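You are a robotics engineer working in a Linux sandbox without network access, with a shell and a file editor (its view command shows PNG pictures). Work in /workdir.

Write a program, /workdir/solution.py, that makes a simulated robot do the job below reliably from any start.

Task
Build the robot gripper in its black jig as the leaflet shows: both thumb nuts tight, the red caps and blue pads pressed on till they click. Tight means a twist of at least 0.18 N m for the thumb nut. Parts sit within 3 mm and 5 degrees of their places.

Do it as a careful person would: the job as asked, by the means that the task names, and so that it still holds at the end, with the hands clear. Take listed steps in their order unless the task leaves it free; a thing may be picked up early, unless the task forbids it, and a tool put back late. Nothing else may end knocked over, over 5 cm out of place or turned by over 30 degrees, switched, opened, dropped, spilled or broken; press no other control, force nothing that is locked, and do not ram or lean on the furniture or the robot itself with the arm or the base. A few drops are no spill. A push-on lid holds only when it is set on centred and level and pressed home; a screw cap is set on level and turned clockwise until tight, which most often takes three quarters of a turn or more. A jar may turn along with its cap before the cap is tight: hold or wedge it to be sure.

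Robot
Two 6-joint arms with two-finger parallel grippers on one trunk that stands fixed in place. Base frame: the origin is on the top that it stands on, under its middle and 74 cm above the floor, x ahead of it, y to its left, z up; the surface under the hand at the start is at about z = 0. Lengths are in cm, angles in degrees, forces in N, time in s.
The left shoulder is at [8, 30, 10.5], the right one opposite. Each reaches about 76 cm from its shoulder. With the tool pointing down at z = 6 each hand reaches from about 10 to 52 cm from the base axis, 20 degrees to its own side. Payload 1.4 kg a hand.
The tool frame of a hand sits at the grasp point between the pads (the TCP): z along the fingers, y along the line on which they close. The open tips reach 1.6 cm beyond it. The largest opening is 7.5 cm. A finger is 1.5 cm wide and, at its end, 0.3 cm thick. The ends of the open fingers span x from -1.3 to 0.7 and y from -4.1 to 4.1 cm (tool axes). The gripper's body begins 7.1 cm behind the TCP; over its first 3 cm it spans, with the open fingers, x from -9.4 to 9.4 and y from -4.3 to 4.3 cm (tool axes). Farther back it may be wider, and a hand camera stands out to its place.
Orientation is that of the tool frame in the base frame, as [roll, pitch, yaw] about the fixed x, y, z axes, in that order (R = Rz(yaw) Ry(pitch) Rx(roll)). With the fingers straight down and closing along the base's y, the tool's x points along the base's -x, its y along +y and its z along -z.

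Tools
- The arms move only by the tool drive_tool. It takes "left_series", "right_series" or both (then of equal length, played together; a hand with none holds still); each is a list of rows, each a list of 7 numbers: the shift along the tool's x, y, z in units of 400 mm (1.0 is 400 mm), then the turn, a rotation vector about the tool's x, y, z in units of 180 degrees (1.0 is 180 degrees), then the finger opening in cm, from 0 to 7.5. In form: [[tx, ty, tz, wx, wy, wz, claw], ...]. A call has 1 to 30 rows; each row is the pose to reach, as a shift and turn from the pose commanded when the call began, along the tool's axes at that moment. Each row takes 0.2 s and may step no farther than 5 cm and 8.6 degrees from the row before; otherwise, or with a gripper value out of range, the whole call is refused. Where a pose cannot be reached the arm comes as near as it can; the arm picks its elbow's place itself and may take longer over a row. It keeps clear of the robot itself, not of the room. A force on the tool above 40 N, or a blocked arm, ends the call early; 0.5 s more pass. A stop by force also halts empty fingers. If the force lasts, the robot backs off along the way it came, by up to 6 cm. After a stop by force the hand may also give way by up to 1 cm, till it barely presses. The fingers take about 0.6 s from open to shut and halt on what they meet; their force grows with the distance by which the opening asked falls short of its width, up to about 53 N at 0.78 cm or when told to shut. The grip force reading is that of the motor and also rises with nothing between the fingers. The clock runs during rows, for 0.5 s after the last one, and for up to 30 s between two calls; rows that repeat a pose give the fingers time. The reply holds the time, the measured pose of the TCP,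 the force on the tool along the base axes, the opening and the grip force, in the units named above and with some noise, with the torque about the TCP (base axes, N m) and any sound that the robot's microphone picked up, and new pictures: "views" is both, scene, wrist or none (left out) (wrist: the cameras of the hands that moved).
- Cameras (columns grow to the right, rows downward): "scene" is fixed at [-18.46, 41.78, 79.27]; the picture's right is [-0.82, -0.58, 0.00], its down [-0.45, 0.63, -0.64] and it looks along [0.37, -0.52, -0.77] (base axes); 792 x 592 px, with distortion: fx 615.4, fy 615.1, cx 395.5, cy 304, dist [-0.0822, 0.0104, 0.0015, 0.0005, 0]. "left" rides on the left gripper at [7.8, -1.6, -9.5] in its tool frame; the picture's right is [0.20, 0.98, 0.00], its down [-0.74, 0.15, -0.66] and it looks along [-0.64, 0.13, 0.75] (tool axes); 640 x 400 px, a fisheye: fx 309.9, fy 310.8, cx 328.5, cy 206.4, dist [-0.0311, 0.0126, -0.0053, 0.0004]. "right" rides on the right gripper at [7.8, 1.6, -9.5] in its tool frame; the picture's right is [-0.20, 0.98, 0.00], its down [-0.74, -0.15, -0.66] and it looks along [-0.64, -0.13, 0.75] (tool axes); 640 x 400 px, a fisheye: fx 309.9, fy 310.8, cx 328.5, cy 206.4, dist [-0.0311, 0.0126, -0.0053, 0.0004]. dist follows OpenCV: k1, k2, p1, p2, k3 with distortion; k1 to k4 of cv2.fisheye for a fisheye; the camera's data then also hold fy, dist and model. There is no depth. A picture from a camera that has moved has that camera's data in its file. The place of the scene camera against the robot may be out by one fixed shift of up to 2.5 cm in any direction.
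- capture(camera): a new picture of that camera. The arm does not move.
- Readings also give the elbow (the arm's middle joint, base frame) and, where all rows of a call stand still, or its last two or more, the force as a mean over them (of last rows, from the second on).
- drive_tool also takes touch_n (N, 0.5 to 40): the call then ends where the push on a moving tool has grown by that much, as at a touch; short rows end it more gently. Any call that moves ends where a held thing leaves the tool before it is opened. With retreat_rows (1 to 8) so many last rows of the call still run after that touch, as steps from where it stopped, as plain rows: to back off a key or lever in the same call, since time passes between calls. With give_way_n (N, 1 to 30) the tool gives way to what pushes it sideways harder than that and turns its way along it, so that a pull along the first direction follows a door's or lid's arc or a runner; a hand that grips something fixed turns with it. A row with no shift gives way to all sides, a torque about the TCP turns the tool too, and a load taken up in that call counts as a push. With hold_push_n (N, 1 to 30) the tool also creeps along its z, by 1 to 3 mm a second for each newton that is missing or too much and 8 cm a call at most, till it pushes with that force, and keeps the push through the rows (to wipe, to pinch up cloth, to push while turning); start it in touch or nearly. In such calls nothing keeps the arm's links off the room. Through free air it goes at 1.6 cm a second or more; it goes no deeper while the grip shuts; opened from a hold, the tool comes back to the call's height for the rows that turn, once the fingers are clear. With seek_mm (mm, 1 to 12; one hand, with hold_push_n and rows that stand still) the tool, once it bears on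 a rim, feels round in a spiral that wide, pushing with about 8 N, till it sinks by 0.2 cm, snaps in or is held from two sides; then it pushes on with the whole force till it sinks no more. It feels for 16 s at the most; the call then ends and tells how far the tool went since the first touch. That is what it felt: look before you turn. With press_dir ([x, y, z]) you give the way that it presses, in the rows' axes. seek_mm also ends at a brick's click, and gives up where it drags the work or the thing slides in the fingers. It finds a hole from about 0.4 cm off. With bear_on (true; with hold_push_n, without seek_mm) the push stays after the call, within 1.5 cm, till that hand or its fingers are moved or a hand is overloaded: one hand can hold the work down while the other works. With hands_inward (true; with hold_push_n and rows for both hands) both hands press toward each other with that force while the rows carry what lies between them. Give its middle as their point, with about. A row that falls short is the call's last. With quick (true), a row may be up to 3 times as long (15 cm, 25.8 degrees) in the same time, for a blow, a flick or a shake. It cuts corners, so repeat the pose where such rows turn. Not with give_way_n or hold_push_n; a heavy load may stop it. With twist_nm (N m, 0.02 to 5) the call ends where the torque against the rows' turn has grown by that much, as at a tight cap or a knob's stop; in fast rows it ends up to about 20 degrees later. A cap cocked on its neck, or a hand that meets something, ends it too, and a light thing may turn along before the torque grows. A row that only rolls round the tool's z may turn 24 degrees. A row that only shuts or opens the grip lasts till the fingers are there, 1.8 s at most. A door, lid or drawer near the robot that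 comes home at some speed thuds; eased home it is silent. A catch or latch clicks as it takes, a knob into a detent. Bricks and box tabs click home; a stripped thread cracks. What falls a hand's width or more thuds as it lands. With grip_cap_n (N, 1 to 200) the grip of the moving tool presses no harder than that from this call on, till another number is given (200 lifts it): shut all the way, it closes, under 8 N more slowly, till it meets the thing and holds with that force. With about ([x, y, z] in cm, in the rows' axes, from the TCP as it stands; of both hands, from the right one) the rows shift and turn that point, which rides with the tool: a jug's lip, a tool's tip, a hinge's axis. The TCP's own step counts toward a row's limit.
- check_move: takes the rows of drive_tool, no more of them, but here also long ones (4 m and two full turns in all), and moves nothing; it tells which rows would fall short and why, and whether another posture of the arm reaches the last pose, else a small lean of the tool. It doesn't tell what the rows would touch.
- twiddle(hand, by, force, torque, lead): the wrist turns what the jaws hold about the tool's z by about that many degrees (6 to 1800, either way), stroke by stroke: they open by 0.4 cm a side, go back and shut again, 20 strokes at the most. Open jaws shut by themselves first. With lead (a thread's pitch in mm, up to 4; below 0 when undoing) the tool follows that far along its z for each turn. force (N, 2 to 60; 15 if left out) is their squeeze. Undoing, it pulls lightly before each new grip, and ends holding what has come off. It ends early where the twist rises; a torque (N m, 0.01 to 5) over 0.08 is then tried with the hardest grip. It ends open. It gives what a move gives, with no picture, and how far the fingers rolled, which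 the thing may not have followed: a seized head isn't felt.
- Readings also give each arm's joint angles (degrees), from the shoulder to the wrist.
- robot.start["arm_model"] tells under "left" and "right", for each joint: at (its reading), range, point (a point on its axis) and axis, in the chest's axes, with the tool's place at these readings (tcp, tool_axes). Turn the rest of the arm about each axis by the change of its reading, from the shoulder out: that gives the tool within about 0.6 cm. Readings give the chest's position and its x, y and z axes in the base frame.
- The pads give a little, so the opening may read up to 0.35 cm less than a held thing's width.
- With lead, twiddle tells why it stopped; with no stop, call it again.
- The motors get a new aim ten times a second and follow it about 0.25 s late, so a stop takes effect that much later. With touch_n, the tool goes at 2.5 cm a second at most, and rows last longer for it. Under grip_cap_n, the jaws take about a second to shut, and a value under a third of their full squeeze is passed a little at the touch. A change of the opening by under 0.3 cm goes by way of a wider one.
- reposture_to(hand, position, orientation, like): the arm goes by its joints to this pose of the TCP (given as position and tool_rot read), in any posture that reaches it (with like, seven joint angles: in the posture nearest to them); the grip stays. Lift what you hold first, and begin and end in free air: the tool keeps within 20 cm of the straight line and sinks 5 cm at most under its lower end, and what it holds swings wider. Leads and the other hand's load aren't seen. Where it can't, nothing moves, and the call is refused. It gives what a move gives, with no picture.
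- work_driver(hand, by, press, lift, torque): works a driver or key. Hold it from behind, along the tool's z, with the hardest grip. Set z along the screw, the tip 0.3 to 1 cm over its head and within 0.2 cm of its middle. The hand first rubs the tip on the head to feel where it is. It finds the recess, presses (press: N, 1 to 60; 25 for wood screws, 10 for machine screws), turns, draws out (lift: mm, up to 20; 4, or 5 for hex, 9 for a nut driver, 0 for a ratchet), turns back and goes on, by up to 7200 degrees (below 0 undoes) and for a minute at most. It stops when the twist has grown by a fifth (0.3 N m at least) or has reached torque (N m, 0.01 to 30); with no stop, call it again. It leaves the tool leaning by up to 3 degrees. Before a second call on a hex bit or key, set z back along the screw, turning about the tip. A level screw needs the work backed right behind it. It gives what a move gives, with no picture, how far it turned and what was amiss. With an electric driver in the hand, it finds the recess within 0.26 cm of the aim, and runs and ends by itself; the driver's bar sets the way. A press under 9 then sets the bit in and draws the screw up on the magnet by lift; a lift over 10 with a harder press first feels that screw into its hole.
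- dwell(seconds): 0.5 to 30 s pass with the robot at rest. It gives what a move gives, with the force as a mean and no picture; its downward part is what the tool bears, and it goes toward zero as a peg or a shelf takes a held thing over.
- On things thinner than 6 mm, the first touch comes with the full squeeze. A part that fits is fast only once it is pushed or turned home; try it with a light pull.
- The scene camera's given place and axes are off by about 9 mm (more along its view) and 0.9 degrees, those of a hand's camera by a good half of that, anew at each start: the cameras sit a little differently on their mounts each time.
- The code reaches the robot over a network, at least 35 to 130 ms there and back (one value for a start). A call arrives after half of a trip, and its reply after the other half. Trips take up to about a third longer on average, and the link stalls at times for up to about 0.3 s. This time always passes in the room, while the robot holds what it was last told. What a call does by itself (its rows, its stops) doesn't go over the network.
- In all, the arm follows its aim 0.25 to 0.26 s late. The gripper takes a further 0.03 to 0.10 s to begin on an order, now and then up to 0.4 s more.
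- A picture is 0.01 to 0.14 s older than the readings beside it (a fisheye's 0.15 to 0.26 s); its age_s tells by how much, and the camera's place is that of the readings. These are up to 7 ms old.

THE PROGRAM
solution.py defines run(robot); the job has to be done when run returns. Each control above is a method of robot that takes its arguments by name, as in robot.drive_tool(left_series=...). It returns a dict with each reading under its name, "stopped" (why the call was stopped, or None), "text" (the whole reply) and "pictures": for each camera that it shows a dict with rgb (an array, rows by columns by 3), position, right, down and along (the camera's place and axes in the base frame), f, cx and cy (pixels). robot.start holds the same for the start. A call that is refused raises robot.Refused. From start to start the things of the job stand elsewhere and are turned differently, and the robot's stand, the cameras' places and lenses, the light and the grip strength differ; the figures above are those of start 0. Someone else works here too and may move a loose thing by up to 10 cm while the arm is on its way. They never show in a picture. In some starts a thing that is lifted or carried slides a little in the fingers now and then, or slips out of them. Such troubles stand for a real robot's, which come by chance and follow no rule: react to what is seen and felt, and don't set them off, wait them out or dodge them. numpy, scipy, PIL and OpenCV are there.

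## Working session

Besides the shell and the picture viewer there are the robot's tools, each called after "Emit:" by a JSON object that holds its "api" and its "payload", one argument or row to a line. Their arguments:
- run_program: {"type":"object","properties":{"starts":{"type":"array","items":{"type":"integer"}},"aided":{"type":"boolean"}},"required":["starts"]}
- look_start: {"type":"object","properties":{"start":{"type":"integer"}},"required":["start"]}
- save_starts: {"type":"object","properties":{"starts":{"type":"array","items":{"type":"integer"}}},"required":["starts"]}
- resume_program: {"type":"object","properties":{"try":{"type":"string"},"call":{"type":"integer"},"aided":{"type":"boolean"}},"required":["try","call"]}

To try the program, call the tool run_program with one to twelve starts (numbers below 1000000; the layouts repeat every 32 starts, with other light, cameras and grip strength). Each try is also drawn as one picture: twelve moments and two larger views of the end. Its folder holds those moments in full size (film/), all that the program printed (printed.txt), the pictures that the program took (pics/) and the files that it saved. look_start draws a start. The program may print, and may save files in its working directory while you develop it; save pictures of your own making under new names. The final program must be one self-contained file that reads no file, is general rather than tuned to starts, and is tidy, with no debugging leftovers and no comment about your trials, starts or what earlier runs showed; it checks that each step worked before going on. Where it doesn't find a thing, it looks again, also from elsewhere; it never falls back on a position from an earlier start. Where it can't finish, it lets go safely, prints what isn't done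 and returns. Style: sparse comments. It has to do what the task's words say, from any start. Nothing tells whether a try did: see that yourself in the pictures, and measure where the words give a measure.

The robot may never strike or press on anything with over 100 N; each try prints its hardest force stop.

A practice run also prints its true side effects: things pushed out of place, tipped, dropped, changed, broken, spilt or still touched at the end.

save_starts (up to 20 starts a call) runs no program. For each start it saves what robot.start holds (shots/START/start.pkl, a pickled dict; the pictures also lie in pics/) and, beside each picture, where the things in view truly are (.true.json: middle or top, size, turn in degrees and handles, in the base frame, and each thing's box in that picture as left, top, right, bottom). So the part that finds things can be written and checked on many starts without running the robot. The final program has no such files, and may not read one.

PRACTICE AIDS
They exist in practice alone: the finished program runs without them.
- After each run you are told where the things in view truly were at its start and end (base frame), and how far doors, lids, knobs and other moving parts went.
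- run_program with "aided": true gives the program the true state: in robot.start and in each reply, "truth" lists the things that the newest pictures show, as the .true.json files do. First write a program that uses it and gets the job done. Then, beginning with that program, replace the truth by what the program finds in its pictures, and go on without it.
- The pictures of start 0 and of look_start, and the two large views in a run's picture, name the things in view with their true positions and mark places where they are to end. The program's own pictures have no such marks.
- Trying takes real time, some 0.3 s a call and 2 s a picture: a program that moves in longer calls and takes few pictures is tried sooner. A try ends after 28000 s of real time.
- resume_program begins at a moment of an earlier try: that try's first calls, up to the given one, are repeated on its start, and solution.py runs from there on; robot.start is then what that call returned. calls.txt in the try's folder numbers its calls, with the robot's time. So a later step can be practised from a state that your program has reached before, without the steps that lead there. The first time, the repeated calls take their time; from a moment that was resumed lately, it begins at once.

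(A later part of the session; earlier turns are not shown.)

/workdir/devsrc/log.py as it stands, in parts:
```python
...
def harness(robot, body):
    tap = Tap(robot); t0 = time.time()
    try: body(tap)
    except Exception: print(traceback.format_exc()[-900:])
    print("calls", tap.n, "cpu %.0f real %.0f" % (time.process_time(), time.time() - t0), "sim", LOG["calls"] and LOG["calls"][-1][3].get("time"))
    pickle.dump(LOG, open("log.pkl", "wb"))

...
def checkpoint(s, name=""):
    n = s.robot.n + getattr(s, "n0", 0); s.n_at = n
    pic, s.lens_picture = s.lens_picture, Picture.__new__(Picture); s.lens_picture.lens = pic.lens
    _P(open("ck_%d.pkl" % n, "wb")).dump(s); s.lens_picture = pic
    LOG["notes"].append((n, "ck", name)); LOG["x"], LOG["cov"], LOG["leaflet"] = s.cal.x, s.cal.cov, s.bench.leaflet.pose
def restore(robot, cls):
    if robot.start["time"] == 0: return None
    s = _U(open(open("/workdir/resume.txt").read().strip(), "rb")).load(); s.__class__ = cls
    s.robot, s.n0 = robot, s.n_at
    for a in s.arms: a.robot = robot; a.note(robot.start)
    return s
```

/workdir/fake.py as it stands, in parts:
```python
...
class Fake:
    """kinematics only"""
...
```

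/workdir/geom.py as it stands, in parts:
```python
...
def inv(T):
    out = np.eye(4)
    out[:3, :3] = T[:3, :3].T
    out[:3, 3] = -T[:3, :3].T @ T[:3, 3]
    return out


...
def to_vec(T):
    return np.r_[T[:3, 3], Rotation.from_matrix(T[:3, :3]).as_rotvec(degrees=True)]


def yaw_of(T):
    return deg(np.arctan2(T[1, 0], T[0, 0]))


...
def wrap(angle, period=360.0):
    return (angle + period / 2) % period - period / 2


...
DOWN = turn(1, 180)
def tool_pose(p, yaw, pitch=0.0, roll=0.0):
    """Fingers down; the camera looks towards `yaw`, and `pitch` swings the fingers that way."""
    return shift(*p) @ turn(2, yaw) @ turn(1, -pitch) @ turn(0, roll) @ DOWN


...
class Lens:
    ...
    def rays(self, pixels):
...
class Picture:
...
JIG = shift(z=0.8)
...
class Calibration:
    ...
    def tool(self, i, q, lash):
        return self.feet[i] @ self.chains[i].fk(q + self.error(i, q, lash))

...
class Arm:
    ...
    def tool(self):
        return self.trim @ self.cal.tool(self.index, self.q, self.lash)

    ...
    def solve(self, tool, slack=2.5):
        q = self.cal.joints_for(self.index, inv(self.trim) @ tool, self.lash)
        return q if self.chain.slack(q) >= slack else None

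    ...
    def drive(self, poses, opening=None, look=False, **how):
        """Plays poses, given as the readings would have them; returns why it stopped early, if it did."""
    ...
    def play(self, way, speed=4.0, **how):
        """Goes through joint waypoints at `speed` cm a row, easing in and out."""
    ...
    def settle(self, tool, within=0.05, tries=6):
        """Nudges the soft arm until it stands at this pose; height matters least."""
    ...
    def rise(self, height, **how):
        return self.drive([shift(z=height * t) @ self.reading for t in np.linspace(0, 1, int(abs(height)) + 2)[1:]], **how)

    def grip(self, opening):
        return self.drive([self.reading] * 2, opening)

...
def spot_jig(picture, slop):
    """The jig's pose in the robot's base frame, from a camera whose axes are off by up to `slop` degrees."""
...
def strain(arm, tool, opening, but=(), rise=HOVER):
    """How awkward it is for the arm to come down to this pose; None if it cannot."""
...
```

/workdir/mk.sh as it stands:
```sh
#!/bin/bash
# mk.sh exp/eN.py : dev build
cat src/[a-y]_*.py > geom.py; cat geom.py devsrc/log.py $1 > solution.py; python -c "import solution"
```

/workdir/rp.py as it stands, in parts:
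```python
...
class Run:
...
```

```bash
cd /workdir; sed -e "s/'right_contact_force[^']*', //; s/'right_finger_force[^']*', //; s/'stops so far[^']*'//" runs/013_start0/printed.txt | head -42 | cut -c1-520
```

```text
link right 0 touch -0.02 width 1.52 off [-0.03 -0.04 -0.01  0.16  0.03  0.21] shut [ 0.01 -0.02  0.03]
 held 0.44 0.75 79 [ -0.05  -0.02   0.13   0.44 -19.14  -0.2 ] jig 0.85 248[-0.01 -0.06  0.05]
  settle False [-0.08 -0.02  2.63  0.07  0.14  0.26] press [-0.01 -0.13  0.12  0.26  0.24  0.04] None jig 0.85 249[-0.02  0.03  0.  ] check 0.83 79 [ 0.01 -0.05 -0.03 -0.04 -0.07  0.11]
link right 15 touch -0.02 width 1.52 off [ 0.09  0.03  0.08  0.03  0.16 -0.  ] shut [ 0.01  0.01 -0.  ]
 held 0.77 0.78 60 [ 0.09  0.01  0.09 -0.01  0.3   0.05] jig 0.84 181[-0.03 -0.02  0.02]
  settle True [-0.01  0.01  2.69  0.36  0.12  0.03] press [-0.19  0.04  2.3   0.66  0.31  0.18] None
  seek [-0.1  -0.17  1.42 -0.21  0.04  0.62] stopped in row 10 (right hand): it sank and bears again, or is held from two sides; the commanded pose is now the measured one jig 0.84 194[ 0.02  0.01 -0.01] check 0.83 88 [-0.01 -0.07  0.04  0.31  0.06 -0.93]
link right -8 touch 0.03 width 1.52 off [-0.    0.    0.06 -0.18  0.01  0.11] shut [0.05 0.01 0.02]
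 held 0.78 0.78 78 [-0.04 -0.01 -0.03  0.03 -0.16 -0.36] jig 0.85 214[-0.01  0.    0.01]
  settle True [-0.04 -0.    2.51 -0.15  0.16 -0.2 ] press [-0.11  0.   -0.05  0.17  0.53 -0.18] None jig 0.83 249[-0.03  0.01  0.01] check 0.83 84 [-0.07 -0.06  0.01  0.08 -0.04 -0.46]
cover right 0 touch -0.06 width 4.95 off [ 0.04 -0.11  0.06  0.22 -0.12 -0.05] shut [-0.04 -0.05  0.  ]
 held 0.77 0.77 190 [ 0.    0.   -0.12 -0.16 -0.1  -0.15] jig 0.84 231[-0.01 -0.05 -0.05]
  settle False [-0.01  0.07  1.93 -0.04 -0.01 -0.21] press [ 0.07 -0.01 -0.12 -0.03  0.15 -0.23] None jig 0.84 291[-0.03 -0.02 -0.  ] check 0.75 185 [-0.01 -0.    0.03  0.01 -0.82 -0.39]
nut left 0 touch -0.02 width 2.38 off [ 0.04 -0.   -0.05 -0.07 -0.01 -0.06] shut [ 0.   -0.09 -0.01]
 held 0.74 0.79 34 [ 0.04 -0.01  0.01 -0.02 -0.41  0.01] jig 0.84 357[-0.02  0.   -0.02]
  settle False [-0.   -0.11  1.22 -0.28  0.25  0.19] press [ 0.01 -0.    0.48 -0.41  0.42  0.19] None
  tw [  0.33   0.17   2.72  -2.84  -0.44 -66.59] the force on the tool changed by as much as was asked; the commanded pose is now the measured one 625.3 7.49 ['left_contact_force: [-0.9, 2.7, -1.4]', 'left_torque: [-0.02, -0.04, 0.02]', 'left_finger_force: 0.1', 'stopped: the force on the tool changed by as much as was asked; the commanded pose is now the measured one', 'fingers rolled: 62.0', 'strokes: 2'] jig 0.84 373[ 0.01 -0.06  0.04] check 0.70 51 [ 0.16 -0.15  0.13 -0.11 -0.06 -0.  ]
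pad right 0 touch 0.01 width 1.40 off [-0.05  0.06 -0.   -0.17 -0.06  0.28] shut [-0.01 -0.05 -0.1 ]
 held 0.83 0.83 26 [ 0.1   0.02  0.09  0.   -0.01  0.03] jig 0.85 192[-0.04 -0.05  0.04]
  settle True [-0.   -0.02  1.53 -0.05 -0.27 -0.23] press [-0.05 -0.07  1.25  0.03 -0.12 -0.24] None
   10 [-0.08 -0.11  0.14 -0.27 -0.21 -0.23] None ['right_mean force: [4.16, 1.06, 8.67]', 'right_torque: [-0.13, 0.36, 0.06]', "right joints allow a turn about the tool's z of: [90.0, -150.0]", 'heard: snap']
   16 [-0.09 -0.12  0.06  0.12 -0.03 -0.24] None ['right_mean force: [5.5, 1.32, 15.27]', 'right_torque: [-0.26, 0.35, 0.04]', "right joints allow a turn about the tool's z of: [90.0, -150.0]"]
   24 [-0.12 -0.09 -0.07  1.01  0.37 -0.25] None ['right_mean force: [4.32, 0.02, 21.98]', 'right_torque: [-0.3, 0.27, 0.06]', "right joints allow a turn about the tool's z of: [90.0, -150.0]"]
   30 [-0.06 -0.24 -0.29  1.12  0.46 -0.25] None ['right_mean force: [2.85, -1.68, 27.78]', 'right_torque: [-0.39, 0.24, 0.06]', "right joints allow a turn about the tool's z of: [90.0, -150.0]"] jig 0.81 196[0.02 0.02 0.03] check 0.81 41 [-0.    0.    0.03  0.02  0.18  0.37]
cap right 0 touch 0.01 width 1.40 off [ 0.03 -0.02 -0.05  0.16  0.09 -0.09] shut [-0.02  0.06 -0.02]
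 held 0.84 0.84 11 [ 0.04  0.    0.01 -0.    0.03 -0.  ] jig 0.85 178[ 0.03 -0.03  0.01]
  settle True [-0.02  0.04  1.29  0.16 -0.04  0.13] press [-0.03  0.06  0.05  0.39 -0.04  0.16] None
   10 [-0.06  0.04 -0.07  0.48 -0.04  0.26] None ['right_mean force: [1.53, -1.14, 10.86]', 'right_torque: [-0.2, 0.03, 0.0]', "right joints allow a turn about the tool's z of: [30.0, -220.0]", 'heard: snap', ]
   16 [-0.07  0.04 -0.12  0.87 -0.05  0.24] None ['right_mean force: [1.67, -1.9, 15.78]', 'right_torque: [-0.21, 0.15, 0.02]', "right joints allow a turn about the tool's z of: [30.0, -220.0]", ]
   24 [-0.17  0.04 -0.18  1.55  0.35  0.43] None ['right_mean force: [0.74, -4.09, 22.94]', 'right_torque: [-0.42, 0.11, 0.0]', "right joints allow a turn about the tool's z of: [30.0, -220.0]", ]
   30 [-0.2  -0.22 -0.68  1.36  0.45  0.35] None ['right_mean force: [-0.61, -6.37, 28.94]', 'right_torque: [-0.35, 0.08, -0.03]', "right joints allow a turn about the tool's z of: [30.0, -220.0]", ] jig 0.85 177[ 0.03 -0.02 -0.01] check 0.72 27 [-0.06  0.04  0.01  0.    0.01 -0.01]
cap right 0 touch 0.00 width 1.40 off [-0.01 -0.06 -0.05  0.23  0.15 -0.01] shut [-0.02  0.04 -0.07]
 held 0.84 0.85 11 [ 0.03  0.01  0.01 -0.    0.03  0.  ] jig 0.83 196[ 0.01 -0.04  0.01]
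  settle True [-0.03  0.02  1.18  0.14  0.05 -0.05] press [-0.1   0.02  0.06  0.61  0.03  0.02] None
   10 [-0.09  0.06 -0.08  1.19 -0.07 -0.01] None ['right_mean force: [0.7, -1.68, 10.4]', 'right_torque: [-0.13, 0.02, -0.03]', "right joints allow a turn about the tool's z of: [30.0, -210.0]", 'heard: snap', ]
   16 [-0.09  0.05 -0.11  1.29 -0.07 -0.  ] None ['right_mean force: [0.97, -2.54, 16.63]', 'right_torque: [-0.28, 0.11, 0.0]', "right joints allow a turn about the tool's z of: [30.0, -210.0]", ]
   24 [-0.13  0.   -0.15  1.69 -0.08 -0.04] None ['right_mean force: [0.48, -4.41, 23.65]', 'right_torque: [-0.32, 0.12, -0.02]', "right joints allow a turn about the tool's z of: [30.0, -210.0]", ]
   30 [-0.23 -0.23 -0.58  1.4   0.22  0.  ] None ['right_mean force: [-0.64, -6.17, 28.91]', 'right_torque: [-0.38, 0.08, 0.02]', "right joints allow a turn about the tool's z of: [30.0, -210.0]", ] jig 0.84 194[-0.01 -0.05  0.01] check 0.80 27 [-0.08  0.02 -0.   -0.02 -0.   -0.03]
calls 178 cpu 15 real 379 sim 747.8
```

View /workdir/runs/013_start0/film.png

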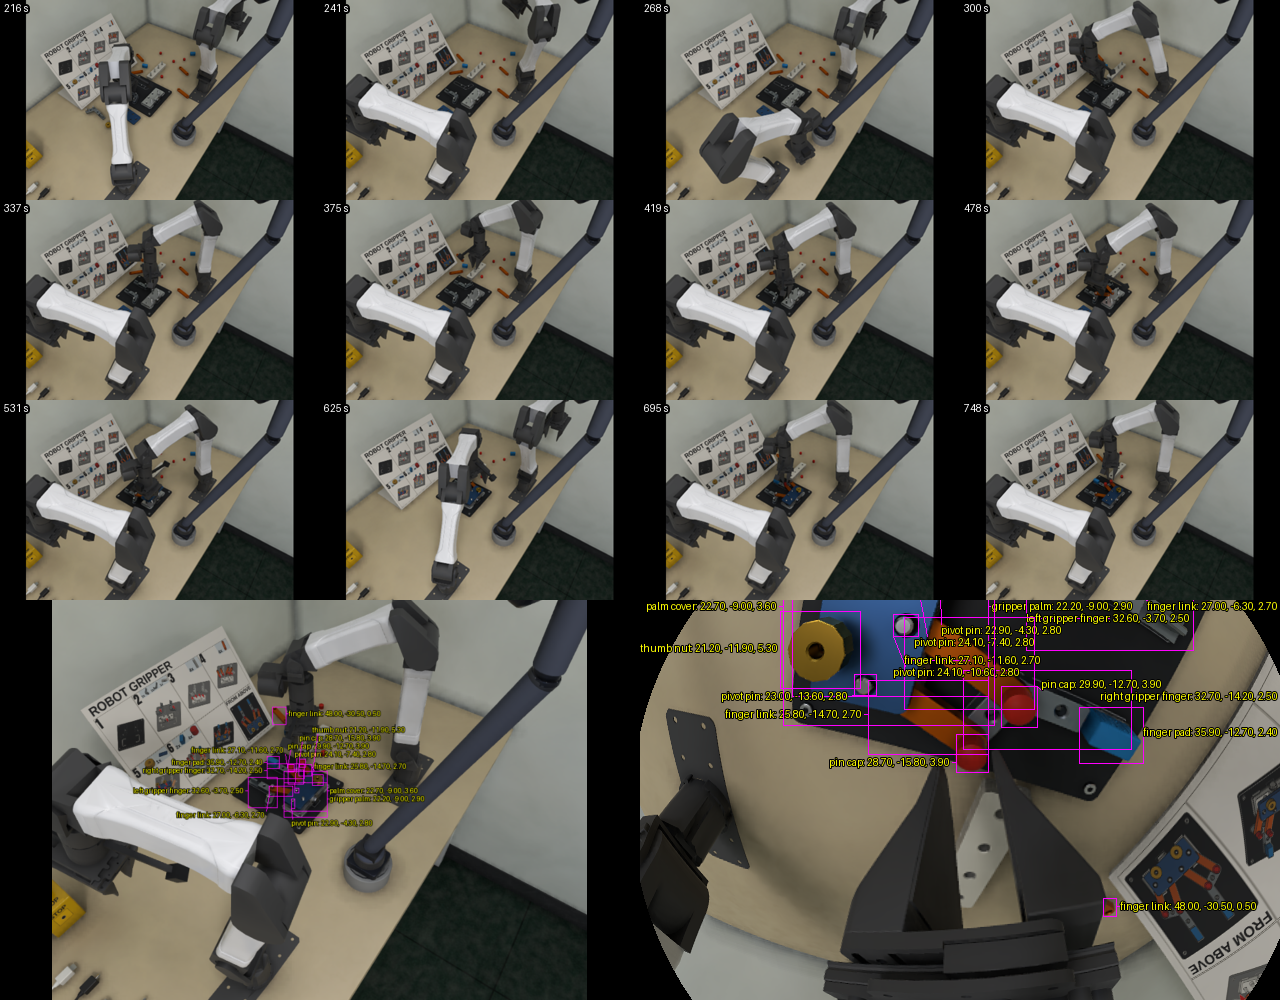

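```bash
cd /workdir; ls runs/013_start0/ck_*; python - <<'EOF'
from rp import *
r=Run('013_start0'); print(r.log['notes'])
for n,name,kw,rep,t in r.log['calls']:
    if name=='twiddle': print(n,t,rep['text']); print(r.calls[n-1][3]['text'])
EOF
cat > exp/e8.py <<'EOF'
def body(robot):
    s=restore(robot,Builder); arm=next(a for a in s.arms if a.held); held=arm.held
    seat=s.seat("nut",0); grip=arm.tool; z0=grip[2,3]
    def pose(yaw,z): return tool_pose((*seat[:2,3],z),yaw)
    y0=yaw_of(grip@DOWN)
    ok=lambda a: strain(arm,pose(a,z0),3.4,s.bench.built) is not None
    lo=hi=y0
    while ok(lo-5) and y0-lo<230: lo-=5
    while ok(hi+5) and hi-y0<230: hi+=5
    print(lo,y0,hi,to_vec(inv(pose(y0,z0))@grip))
    def sweep(a,b,z,dz=0,**how):
        n=int(abs(b-a)/4)+2
        way=[arm.solve(pose(y,h),0.5) for y,h in zip(np.linspace(a,b,n),np.linspace(z,z+dz,n))][1:]
        return arm.play(way,**how)
    def tell(tag,stop=None):
        r=arm.reply;T=arm.tool
        print(tag,"yaw %.1f z %.2f"%(yaw_of(T@DOWN),T[2,3]-z0),T[:2,3]-seat[:2,3],"w",arm.width,r[arm.name+"_contact_force"],r[arm.name+"_torque"],r[arm.name+"_finger_force"],(stop or "")[:70],[l for l in r["text"].split("\n") if "heard" in l], "truth" in r and [t for t in r["truth"] if "nut" in str(t)])
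    y=y0; arm.held=None; arm.rise(0.3)
    for k in range(14):
        z=arm.tool[2,3]
        stop=sweep(y,lo,z,-0.1*(y-lo)/360,twist_nm=0.15,grip_cap_n=15); tell("turn",stop)
        if stop: break
        z=arm.tool[2,3]
        arm.grip(3.3); sweep(lo,hi,z); arm.settle(pose(hi,z),0.08,3); arm.grip(0); y=hi
    checkpoint(s,"down")
    arm.grip(3.3);z=arm.tool[2,3]; y=yaw_of(arm.tool@DOWN); y=lo+(y-lo)%360; sweep(y,y+60,z,look=True); tell("back"); y+=60; arm.drive([arm.reading]*5,0,grip_cap_n=200); tell("grip")
    for k in range(10):
        sweep(y,y-3,z); y-=3; tell("step %.1f"%wrap(y))
        if abs(arm.reply[arm.name+"_torque"][2])>0.45: break
def run(robot): harness(robot,body)
EOF
./mk.sh exp/e8.py
```

```text
runs/013_start0/ck_228.pkl
runs/013_start0/ck_242.pkl
runs/013_start0/ck_260.pkl
runs/013_start0/ck_286.pkl
runs/013_start0/ck_308.pkl
runs/013_start0/ck_311.pkl
runs/013_start0/ck_333.pkl
runs/013_start0/ck_359.pkl
runs/013_start0/ck_384.pkl
[(228, 'ck', 'link'), (242, 'ck', 'link'), (260, 'ck', 'link'), (286, 'ck', 'cover'), (308, 'ck', 'nuton'), (311, 'ck', 'nut'), (333, 'ck', 'pad'), (359, 'ck', 'cap'), (384, 'ck', 'cap')]
103 43.4422287940979 time: 625.3
left_position: [21.53, -11.58, 9.75]
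left_tool_rot: [-177.9, 1.9, 158.3]
left_contact_force: [-0.9, 2.7, -1.4]
left_torque: [-0.02, -0.04, 0.02]
left_grip_width: 7.49
left_finger_force: 0.1
left_joint angles: [65.5, 48.3, 0.0, 42.1, 86.7, 89.8, 43.8]
left_elbow: [15.0, 10.29, 28.1]
right_position: [5.15, -50.32, 21.28]
right_tool_rot: [179.7, 19.8, 88.0]
right_contact_force: [-0.3, -0.4, -0.5]
right_torque: [0.02, -0.01, -0.04]
right_grip_width: 5.66
right_finger_force: 0.0
right_joint angles: [-92.8, -19.6, 0.0, 100.0, 79.8, 89.5, -0.7]
right_elbow: [6.29, -23.21, 35.39]
chest position: [-0.01, -0.0, 10.5]
chest axes: [[1.0, 0.0, 0.0], [0.0, 1.0, 0.0], [0.0, 0.0, 1.0]]
stopped: the force on the tool changed by as much as was asked; the commanded pose is now the measured one
fingers rolled: 62.0
strokes: 2
time: 575.3
left_position: [21.54, -11.9, 7.43]
left_tool_rot: [-179.2, -0.7, -134.7]
left_contact_force: [0.7, -0.9, 3.2]
left_mean force: [1.61, -3.82, 4.38]
left_torque: [0.36, 0.11, 0.04]
left_grip_width: 2.38
left_finger_force: 53.2
left_joint angles: [64.2, 35.6, 0.0, 69.5, 73.9, 89.6, 109.4]
left_elbow: [13.59, 14.4, 31.99]
right_position: [5.12, -50.3, 21.2]
right_tool_rot: [179.8, 19.7, 88.0]
right_contact_force: [0.1, 0.7, 0.4]
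right_mean force: [0.11, -0.2, -0.43]
right_torque: [-0.04, -0.01, -0.01]
right_grip_width: 5.66
right_finger_force: 0.0
right_joint angles: [-92.7, -19.5, 0.0, 100.1, 79.7, 89.5, -0.7]
right_elbow: [6.29, -23.21, 35.39]
left joints allow a turn about the tool's z of: [100.0, 0.0]
chest position: [-0.01, -0.0, 10.5]
chest axes: [[1.0, 0.0, 0.0], [0.0, 1.0, 0.0], [0.0, 0.0, 1.0]]
```

```bash
cd /workdir; echo /workdir/runs/013_start0/ck_308.pkl > resume.txt
```

```text
(no output)
```

Emit:
{"api": "resume_program", "payload": {
  "try": "013_start0",
  "call": 308
}}

```text
start 0: the program ran to its end; ended at 675 s after 84 calls; force stops 0; side effects: none; picture: runs/014_start0/film.png
truly, at the start (base frame, cm): gripper palm middle [9.4, 13.1, 2.1], turned 44.0 degrees; left gripper finger middle [26.4, 23.7, 1.7], turned 3.0 degrees; right gripper finger middle [39.2, 14.1, 1.7], turned 82.0 degrees; pivot pin middle [32.9, -21.0, 2.1], turned -89.0 degrees; finger link middle [41.7, -19.3, 0.5], turned -41.0 degrees; pivot pin middle [32.9, -24.6, 2.1], turned -89.0 degrees; finger link middle [48.0, -30.5, 0.5], turned 68.0 degrees; pivot pin middle [33.0, -28.2, 2.1], turned -89.0 degrees; finger link middle [12.6, -20.8, 0.5], turned -104.0 degrees; pivot pin middle [33.0, -31.8, 2.1], turned -89.0 degrees; finger link middle [20.8, -35.2, 0.5], turned -111.0 degrees; palm cover middle [26.6, 5.0, 0.4], turned 176.0 degrees; finger pad middle [24.0, -51.0, 1.0], turned -54.0 degrees; pin cap middle [25.7, -43.9, 0.7], turned -43.0 degrees; pin cap middle [29.8, -38.9, 0.7], turned 17.0 degrees; thumb nut middle [29.9, 14.8, 0.8], turned 170.0 degrees
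truly, at the end (base frame, cm): gripper palm middle [22.2, -9.0, 2.9], turned -90.0 degrees; left gripper finger middle [32.7, -3.7, 2.5], turned -90.0 degrees; right gripper finger middle [32.7, -14.3, 2.5], turned -90.0 degrees; pivot pin middle [22.9, -4.3, 2.8], turned -59.0 degrees; finger link middle [27.0, -6.3, 2.7], turned -70.0 degrees; pivot pin middle [22.9, -13.7, 2.8], turned -12.0 degrees; pivot pin middle [24.1, -7.4, 2.8], turned -34.0 degrees; finger link middle [27.0, -11.7, 2.7], turned -110.0 degrees; pivot pin middle [24.1, -10.6, 2.8], turned -33.0 degrees; finger link middle [23.2, -22.8, 0.5], turned 71.0 degrees; palm cover middle [26.6, 5.0, 0.4], turned 176.0 degrees; finger pad middle [24.0, -51.0, 1.0], turned -54.0 degrees; pin cap middle [25.7, -43.9, 0.7], turned -43.0 degrees; pin cap middle [29.8, -38.9, 0.7], turned 17.0 degrees; thumb nut middle [13.0, -21.9, 0.8], turned 0.0 degrees; pin cap middle [40.4, -40.9, 0.7], turned 117.0 degrees
135.17508183668576 135.17508183668576 140.17508183668576 [ 0.03 -0.11  0.    0.62  0.84 -0.  ]
turn yaw 135.1 z -0.00 [ 0.12 -0.02] w 2.42 [1.8, -1.0, 1.7] [0.0, 0.01, -0.05] 18.0  [] False
turn yaw 135.4 z 0.61 [ 0.19 -0.14] w 0.08 [-1.8, 3.1, -0.4] [0.0, -0.04, 0.02] 0.1  [] False
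turn yaw 135.3 z 1.15 [ 0.06 -0.06] w 0.0 [0.9, -4.1, 0.3] [0.02, 0.0, 0.05] 0.0  [] False
turn yaw 135.3 z 1.66 [ 0.05 -0.13] w 0.0 [2.1, -5.8, 1.6] [0.03, 0.04, 0.03] 0.0  [] False
turn yaw 135.6 z 2.19 [ 0.12 -0.05] w 0.0 [0.5, -3.3, 1.6] [0.04, 0.06, 0.05] 0.0  [] False
turn yaw 135.3 z 2.49 [ 0.11 -0.1 ] w 0.04 [-1.1, 2.5, -1.4] [-0.01, -0.04, 0.06] 0.1  [] False
turn yaw 135.2 z 3.03 [ 0.12 -0.12] w 0.0 [-2.5, 2.8, -2.1] [-0.02, 0.0, 0.03] 40.6  [] False
turn yaw 135.6 z 3.29 [-0.04 -0.07] w 0.0 [-3.2, 6.8, -2.3] [-0.05, -0.03, 0.09] 0.1  [] False
turn yaw 135.5 z 3.77 [ 0.09 -0.05] w 0.0 [-3.3, 8.2, -3.4] [-0.05, -0.07, -0.01] 0.0  [] False
turn yaw 135.4 z 4.03 [ 0.09 -0.06] w 0.0 [1.1, -1.5, 0.2] [-0.08, -0.02, 0.03] 0.1  [] False
turn yaw 135.4 z 4.01 [-0.06 -0.19] w 0.04 [-1.6, 3.1, -1.2] [-0.02, -0.01, -0.02] 0.0  [] False
turn yaw 135.0 z 4.29 [ 0.03 -0.12] w 0.08 [-1.3, 0.7, -0.7] [0.0, 0.0, 0.04] 0.1  [] False
turn yaw 135.4 z 4.77 [ 0.06 -0.05] w 0.0 [0.5, -0.3, 0.7] [-0.04, -0.03, 0.07] 0.0  [] False
Traceback (most recent call last):
  File "solution.py", line 1636, in harness
    try: body(tap)
         ~~~~^^^^^
  File "solution.py", line 1682, in body
    stop=sweep(y,lo,z,-0.1*(y-lo)/360,twist_nm=0.15,grip_cap_n=15); tell("turn",stop)
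  File "solution.py", line 1675, in sweep
    return arm.play(way,**how)
           ~~~~~~~~^^^^^^^^^^^
  File "solution.py", line 873, in play
    dense += list(np.linspace(dense[-1], q, int(abs(q - dense[-1]).max() / 3) + 2)[1:])
                                                    ~~^~~~~~~~~~~
TypeError: unsupported operand type(s) for -: 'NoneType' and 'float'

calls 84 cpu 1 real 55 sim 675.2
```

```bash
cd /workdir; python - <<'EOF'
from rp import *
r=Run('014_start0')
for n,name,kw,rep,t in r.log['calls'][:16]:
    rows=np.array(kw['left_series']); print(n,len(rows),rows[-1][:3]*40,rows[-1][6],{k:v for k,v in kw.items() if 'series' not in k and k!='views'},rep['left_position'],rep['left_contact_force'],rep['time'],rep['stopped'])
EOF
diff <(head -308 runs/013_start0/calls.txt) <(head -308 runs/014_start0/calls.txt) | head -10;  diff <(head -206 runs/013_start0/calls.txt) <(head -206 runs/012_start0/calls.txt) | head -5
```

```text
1 1 [ 0.   -0.01 -0.3 ] 0.0 {} [21.53, -12.04, 7.68] [2.5, -3.6, 3.5] 579.8 None
2 1 [-0.02  0.1  -0.01] 0.0 {'twist_nm': 0.15, 'grip_cap_n': 15} [21.37, -12.11, 7.64] [1.8, -1.0, 1.7] 580.6 None
3 2 [0. 0. 0.] 3.3 {} [21.42, -12.11, 7.67] [-0.1, -0.1, 0.3] 582.1 None
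4 1 [-0.12  0.08  0.02] 3.3 {} [21.64, -12.05, 7.43] [1.1, -0.9, 0.9] 582.9 None
5 1 [ 0.1   0.24 -0.2 ] 3.3 {} [21.41, -11.83, 7.17] [0.5, 0.1, 0.4] 583.7 None
6 1 [ 0.13 -0.07 -0.46] 3.3 {} [21.42, -11.85, 7.44] [0.5, -0.6, 0.1] 584.4 None
7 1 [ 0.11 -0.07 -0.22] 3.3 {} [21.34, -11.96, 7.55] [-1.7, 4.6, -2.0] 585.2 None
8 2 [0. 0. 0.] 0.0 {} [21.35, -12.04, 7.75] [1.3, -0.1, 0.2] 587.8 None
9 1 [-0.07 -0.01 -0.  ] 0.0 {'twist_nm': 0.15, 'grip_cap_n': 15} [21.32, -12.16, 8.26] [-1.8, 3.1, -0.4] 588.5 None
10 2 [0. 0. 0.] 3.3 {} [21.41, -12.14, 8.25] [-1.2, 0.4, 0.6] 589.7 None
11 1 [-0.23  0.05 -0.01] 3.3 {} [21.47, -11.87, 7.94] [-3.6, 6.1, -2.7] 590.4 None
12 1 [ 0.01 -0.07 -0.3 ] 3.3 {} [21.52, -11.92, 8.03] [0.4, -0.8, -0.4] 591.2 None
13 1 [-0.02 -0.03 -0.22] 3.3 {} [21.5, -11.87, 8.19] [1.5, -2.3, 1.3] 591.9 None
14 2 [0. 0. 0.] 0.0 {} [21.55, -11.86, 8.52] [-2.6, 4.1, -0.8] 594.5 None
15 1 [ 0.04 -0.06 -0.  ] 0.0 {'twist_nm': 0.15, 'grip_cap_n': 15} [21.5, -11.99, 8.8] [0.9, -4.1, 0.3] 595.2 None
16 2 [0. 0. 0.] 3.3 {} [21.54, -11.97, 8.71] [-1.1, 1.3, -0.4] 596.4 None
239,308c239,308
< 239 478.3 s drive_tool
< 240 479.1 s drive_tool
< 241 480.2 s drive_tool
< 242 482.0 s drive_tool
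< 243 485.7 s drive_tool
< 244 487.6 s drive_tool
< 245 488.4 s drive_tool
< 246 489.1 s drive_tool
< 247 490.7 s drive_tool
```

```bash
cd /workdir; cat t_plan.py t_none.py; cat fake.py | head -60
```

```text
from fake import *
import sys
NAME={'gripper palm':'palm','left gripper finger':'left finger','right gripper finger':'right finger','pivot pin':'pin','finger link':'link','palm cover':'cover','finger pad':'pad','pin cap':'cap','thumb nut':'nut'}
def seats():
    palm=JIG@shift(0,PALM_Y); out=[('palm',palm)]
    out+=[(k,JIG@shift(m*KNUCKLE[0],KNUCKLE[1])) for k,m in(('left finger',-1),('right finger',1))]
    out+=[('pin',palm@shift(*h,.4)) for h in both(HOLES)]
    for h,p in zip(both(HOLES),both(np.add(POSTS,KNUCKLE))):
        a=np.add(h,(0,PALM_Y));d=p-a; out.append(('link',JIG@flat(*(a+p)/2,deg(np.arctan2(d[1],d[0]))-90,1.4)))
    out+=[('cover',palm@shift(z=2.45))]+[('nut',palm@shift(*s,3.25)) for s in both([STUD])]
    out+=[('pad',JIG@shift(m*KNUCKLE[0],KNUCKLE[1]+BLADE_Y,.55)) for m in (1,-1)]+[('cap',JIG@shift(*p,2.4)) for p in both(np.add(POSTS,KNUCKLE))]
    return out
for n in map(int,sys.argv[1:]):
    r=Fake(n); s=Scout(r); t=time.time()
    try: s.find_jig()
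    except Exception as e: print(n,'nojig'); continue
    for a in s.arms: s.choose_rest(a)
    T=json.load(open(f'shots/{n}/pics/000_scene.true.json'))['things']
    for x in T: s.bench.loose.append(Thing(NAME[x['name']],s.cal.stand@flat(*x['centre'][:2],x['yaw'],x['foot_top_z'][0])@shift(*-SHAPES[NAME[x['name']]].centre[:2])))
    res=[]
    for kind,seat in seats():
        th=next((t for t in s.bench.loose if t.kind==kind),None)
        if th:
            best=None;pick=None
            for g in grasps(kind):
                if kind=='nut' and g.pitch: 
                    pick=pick or any(best_twin(a,g,th.pose,g.wide,[th]) for a in s.arms); continue
                for a in s.arms:
                    p=best_twin(a,g,th.pose,g.wide,[th]); pick=pick or p
                    q=p and best_twin(a,g,seat,g.free)
                    if q and (best is None or p[0]+q[0]+g.cost<best[0]): best=(p[0]+q[0]+g.cost,a.name[0],g.pitch)
                if best and best[0]<g.cost+1.5: break
            res.append('%s%d'%best[1:] if best else kind+(':RELAY' if pick else ':NONE(%.0f,%.0f)'%tuple(th.pose[:2,3])))
            s.bench.loose.remove(th)
        s.bench.built.append(Thing(kind,seat))
    print(n,'leaf %.2f'%s.bench.leaflet.quality,' '.join(res),'%.0fs'%(time.time()-t))
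import sys; sys.argv=sys.argv[:1]
from t_plan import *
def why(arm,tool,opening,but):
    q, above = arm.solve(tool, 3), arm.solve(shift(z=HOVER) @ tool, 3)
    if q is None or above is None: return 0,'ik'
    around=arm.surroundings(arm.other.rest); r={}
    for j in (q,above):
        balls=arm.balls(j,opening); own,hand,moving=balls[:7],balls[13:],balls[2:]
        for k,v in (('bounds',(arm.bench.BOUNDS.distance(moving[:,:3])-moving[:,3]).min()),('leaf',(arm.bench.leaflet.shape.distance(apply(inv(arm.bench.leaflet.pose),moving[:,:3]))-moving[:,3]).min()),('around',(cdist(moving[:,:3],around[:,:3])-moving[:,3:]-around[:,3]).min()),('self',(cdist(hand[:,:3],own[:,:3])-hand[:,3:]-own[:,3]).min()),('table',1+(balls[12:25,2]-balls[12:25,3]).min())):
            r[k]=min(r.get(k,9),v)
    r['gap']=1.12+arm.bench.gap(jaw_shape(round(opening,1)),tool,arm.bench.near(tool[:3,3],14,but))
    k=min(r,key=r.get); return 100+r[k],'%s%.1f'%(k,r[k])
for n in range(32):
    r=Fake(n); s=Scout(r)
    try: s.find_jig()
    except Exception as e: continue
    for a in s.arms: s.choose_rest(a)
    T=json.load(open(f'shots/{n}/pics/000_scene.true.json'))['things']
    for x in T: s.bench.loose.append(Thing(NAME[x['name']],s.cal.stand@flat(*x['centre'][:2],x['yaw'],x['foot_top_z'][0])@shift(*-SHAPES[NAME[x['name']]].centre[:2])))
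    for th in s.bench.loose:
        if any(best_twin(a,g,th.pose,g.wide,[th]) for g in grasps(th.kind) for a in s.arms): continue
        out=[]
        for a in s.arms:
            b=max((why(a,tw@g.tool,g.wide,[th])+(g.pitch,) for g in grasps(th.kind) for tw in twins(th.kind,th.pose)))
            d=th.centre-a.foot
            out.append('%s r%.0f rel%.0f %s p%d'%(a.name[0],norm(d[:2]),wrap(yaw_of(th.pose)+(GRIPS[th.kind][1] or 0)-deg(np.arctan2(d[1],d[0])),180),b[1],b[2]))
        print(n,th.kind,th.centre[:2].round(),out)
from geom import *
import pickle,time,json
np.set_printoptions(precision=2,suppress=True,linewidth=200)
class Fake:
    """kinematics only"""
    class Refused(Exception): pass
    def __init__(s,n):
        s.start=pickle.load(open(f'/workdir/shots/{n}/start.pkl','rb'));s.state=dict(s.start);s.rows=0
    def drive_tool(s,views=None,**kw):
        for h in ('left','right'):
            if h+'_series' in kw:
                R=np.array(kw[h+'_series']);s.rows+=len(R);P=[np.eye(4)]+[from_vec(r[:6]*(40,40,40,180,180,180)) for r in R]
                d=np.array([to_vec(inv(a)@b) for a,b in zip(P,P[1:])]);assert norm(d[:,:3],axis=1).max()<5 and norm(d[:,3:],axis=1).max()<8.6,d
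                T=read_pose(s.state,h)@P[-1];s.state={**s.state,h+'_position':list(T[:3,3]),h+'_tool_rot':list(Rotation.from_matrix(T[:3,:3]).as_euler('xyz',degrees=True)),h+'_grip_width':R[-1,6]}
        return s.state
```

```bash
cd /workdir; time python t_none.py
```

```text
0 link [20. 20.] ['l r74 rel33 ik p30', 'r r42 rel-21 leaf-0.1 p30']
2 pad [ 16. -21.] ['l r71 rel8 ik p30', 'r r13 rel-25 self0.7 p-15']
4 link [19. 16.] ['l r67 rel-25 ik p30', 'r r43 rel-87 leaf0.4 p30']
5 right finger [-34.  24.] ['l r54 rel68 ik p30', 'r r64 rel8 ik p30']
7 link [ -0. -22.] ['l r67 rel77 ik p30', 'r r9 rel38 self-1.3 p0']
7 pad [23. 26.] ['l r105 rel37 ik p30', 'r r62 rel7 ik p30']
8 cap [32. 18.] ['l r108 rel20 ik p30', 'r r59 rel-5 ik p30']
10 cover [-49.   5.] ['l r33 rel-65 around-3.0 p30', 'r r39 rel47 bounds-3.1 p-8']
11 left finger [-45.  10.] ['l r39 rel23 bounds-1.2 p30', 'r r75 rel-30 ik p30']
13 link [ 4. 16.] ['l r63 rel-29 ik p30', 'r r45 rel86 leaf1.2 p-15']
15 left finger [-31.  23.] ['l r51 rel88 ik p30', 'r r84 rel43 ik p30']
17 link [  6. -17.] ['l r59 rel-44 ik p30', 'r r12 rel47 self1.0 p-15']
18 link [22. 20.] ['l r93 rel71 ik p30', 'r r51 rel35 leaf0.9 p30']
18 cap [ 10. -23.] ['l r67 rel18 ik p30', 'r r9 rel-14 self0.2 p-15']
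19 cap [  2. -20.] ['l r66 rel58 ik p30', 'r r9 rel19 self0.1 p-15']
20 pad [ 20. -21.] ['l r65 rel-82 ik p30', 'r r8 rel46 self-1.2 p0']
24 link [ 33. -17.] ['l r60 rel68 ik p30', 'r r11 rel-18 self-1.1 p-15']
24 link [31. 26.] ['l r78 rel-34 ik p30', 'r r53 rel-85 ik p30']
25 link [ 28. -15.] ['l r64 rel9 ik p30', 'r r11 rel-55 self1.1 p-15']
26 pad [ 16. -13.] ['l r63 rel-83 ik p30', 'r r13 rel25 self0.4 p-15']
30 right finger [-30.  24.] ['l r53 rel-87 ik p30', 'r r68 rel36 ik p30']
30 link [ 16. -17.] ['l r62 rel31 ik p30', 'r r10 rel-46 self-0.3 p-15']
31 right finger [-43.  10.] ['l r41 rel-90 bounds0.4 p15', 'r r85 rel50 ik p30']
31 pad [14. 22.] ['l r65 rel49 ik p30', 'r r52 rel-11 leaf-2.9 p30']
real	0m54.820s
user	0m44.368s
sys	0m0.971s
```

```bash
cd /workdir; cat mm.py; python mm.py v/a.png 2 1.0 0 shots/{7,31,20,10}/pics/000_scene.png
```

```text
import sys,cv2,numpy as np
# usage: mm.py out cols scale rot180 files...
out,cols,sc,rot=sys.argv[1],int(sys.argv[2]),float(sys.argv[3]),int(sys.argv[4])
ims=[]
for f in sys.argv[5:]:
    im=cv2.imread(f)
    if rot: im=im[::-1,::-1].copy()
    im=cv2.resize(im,None,fx=sc,fy=sc,interpolation=cv2.INTER_CUBIC if sc>1 else cv2.INTER_AREA)
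    cv2.putText(im,f.split('/')[-1][:-4],(5,18),0,0.6,(0,255,255),2)
    ims.append(im)
H=max(i.shape[0] for i in ims);W=max(i.shape[1] for i in ims)
ims=[cv2.copyMakeBorder(i,0,H-i.shape[0],0,W-i.shape[1],0) for i in ims]
while len(ims)%cols: ims.append(np.zeros_like(ims[0]))
cv2.imwrite(out,np.vstack([np.hstack(ims[i:i+cols]) for i in range(0,len(ims),cols)]))
```

View /workdir/v/a.png

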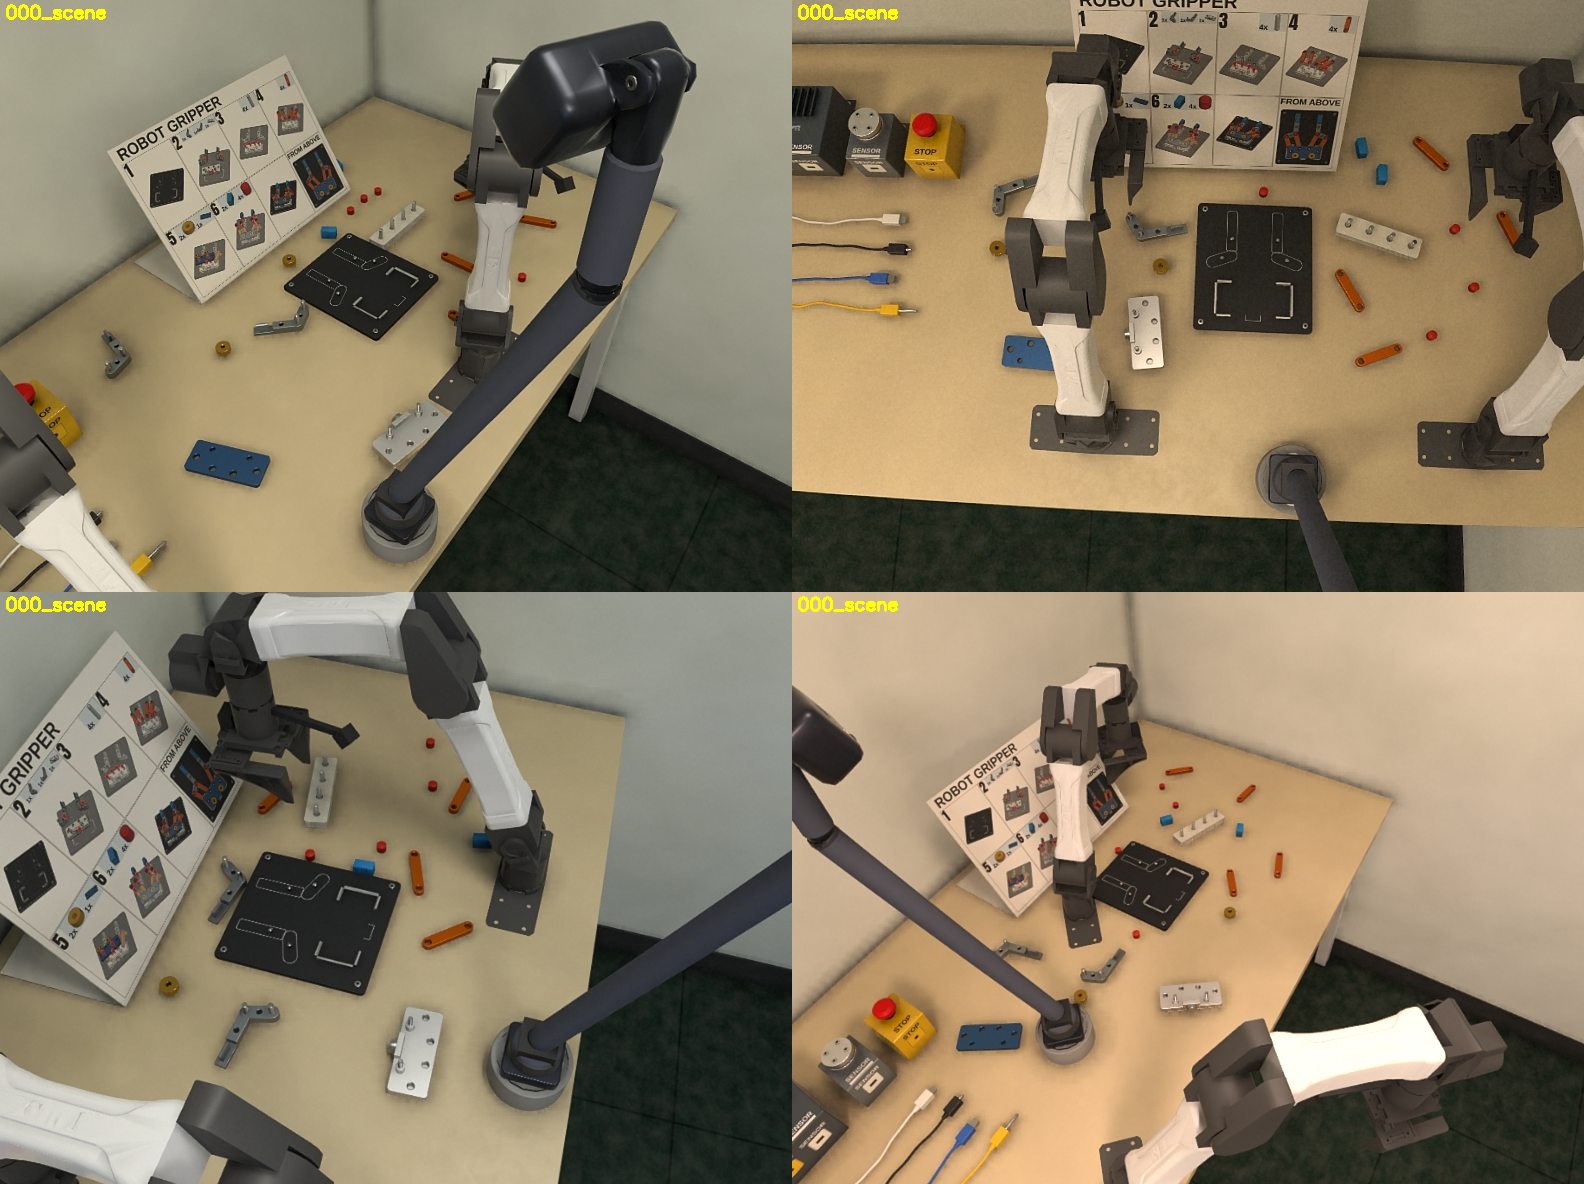

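```bash
cd /workdir; cat > t_stop.py <<'EOF'
from fake import *
# rays to the red mushroom and yellow box corners in the jig frame
ims=[]
for n in range(32):
    r=Fake(n); p=Picture(r.start['pictures']['scene']); score,pose=spot_jig(p,0)
    if score<.42: continue
    cam=JIG@inv(pose)@p.given
    rgb=p.rgb.astype(float)+5
    uv=np.stack(np.meshgrid(np.arange(792),np.arange(592)),-1).astype(float)
    red=(rgb[...,0]/rgb[...,1]>2.6)&(rgb[...,0]>70)&(rgb[...,1]/rgb[...,2]<1.6); yel=(rgb[...,1]/rgb[...,2]>2.6)&(rgb[...,0]/rgb[...,1]<1.6)&(rgb[...,0]>50)
    def onz(px,z):
        d=p.lens.rays(px)@cam[:3,:3].T; return cam[:3,3]+d*((z-cam[2,3])/d[...,2:])
    def big(m):
        l,c=ndimage.label(m); s=np.bincount(l.ravel()); s[0]=0; k=s.argmax(); return uv[l==k],s[k]
    (a,sa),(b,sb)=big(red),big(yel)
    if sa<200 or sb<400 or (a.min(0)<2).any(): continue
    m=onz(a.mean(0),9.5); B=onz(b,0); Bt=onz(b,6.5)
    print(n,'cam',cam[:3,3].round(),'red',m[:2].round(1),'size %.1f'%np.ptp(onz(a,9.5)[:,0]),'foot x<%.1f y>%.1f'%(B[:,0].max(),B[:,1].min()),'top x>%.1f y<%.1f'%(Bt[:,0].min(),Bt[:,1].max()))
EOF
python t_stop.py
```

```text
9 cam [ -9. -46. 103.] red [-54.1  19.2] size 3.6 foot x<-54.2 y>14.4 top x>-58.2 y<22.7
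10 cam [-66. -52.  93.] red [-54.3  19.4] size 3.3 foot x<-49.6 y>14.1 top x>-58.3 y<23.0
11 cam [-68. -26.  81.] red [-54.2  19.2] size 3.6 foot x<-49.0 y>14.0 top x>-58.3 y<22.7
13 cam [-85. -76.  87.] red [-54.4  19.2] size 3.6 foot x<-47.9 y>14.1 top x>-59.7 y<23.3
14 cam [-22. -48. 141.] red [-54.1  19.2] size 3.3 foot x<-50.8 y>14.1 top x>-57.8 y<22.5
15 cam [-41. -37.  93.] red [-54.2  19.4] size 3.5 foot x<-50.9 y>14.2 top x>-57.7 y<22.9
22 cam [-83. -62.  89.] red [-54.4  19.2] size 3.8 foot x<-48.2 y>14.1 top x>-59.5 y<23.0
26 cam [-73. -77.  99.] red [-54.4  19.2] size 3.5 foot x<-49.2 y>14.1 top x>-58.7 y<23.1
27 cam [ -2. -35. 104.] red [-53.9  19.1] size 3.7 foot x<-50.7 y>14.0 top x>-57.8 y<22.6
28 cam [-18. -42. 137.] red [-54.1  19.2] size 3.3 foot x<-50.8 y>14.1 top x>-57.9 y<22.5
29 cam [-28. -26. 105.] red [-54.2  19.2] size 3.3 foot x<-51.0 y>14.1 top x>-58.0 y<22.5
31 cam [ -9. -33. 106.] red [-54.  19.] size 3.3 foot x<-50.7 y>14.0 top x>-58.0 y<22.5
```

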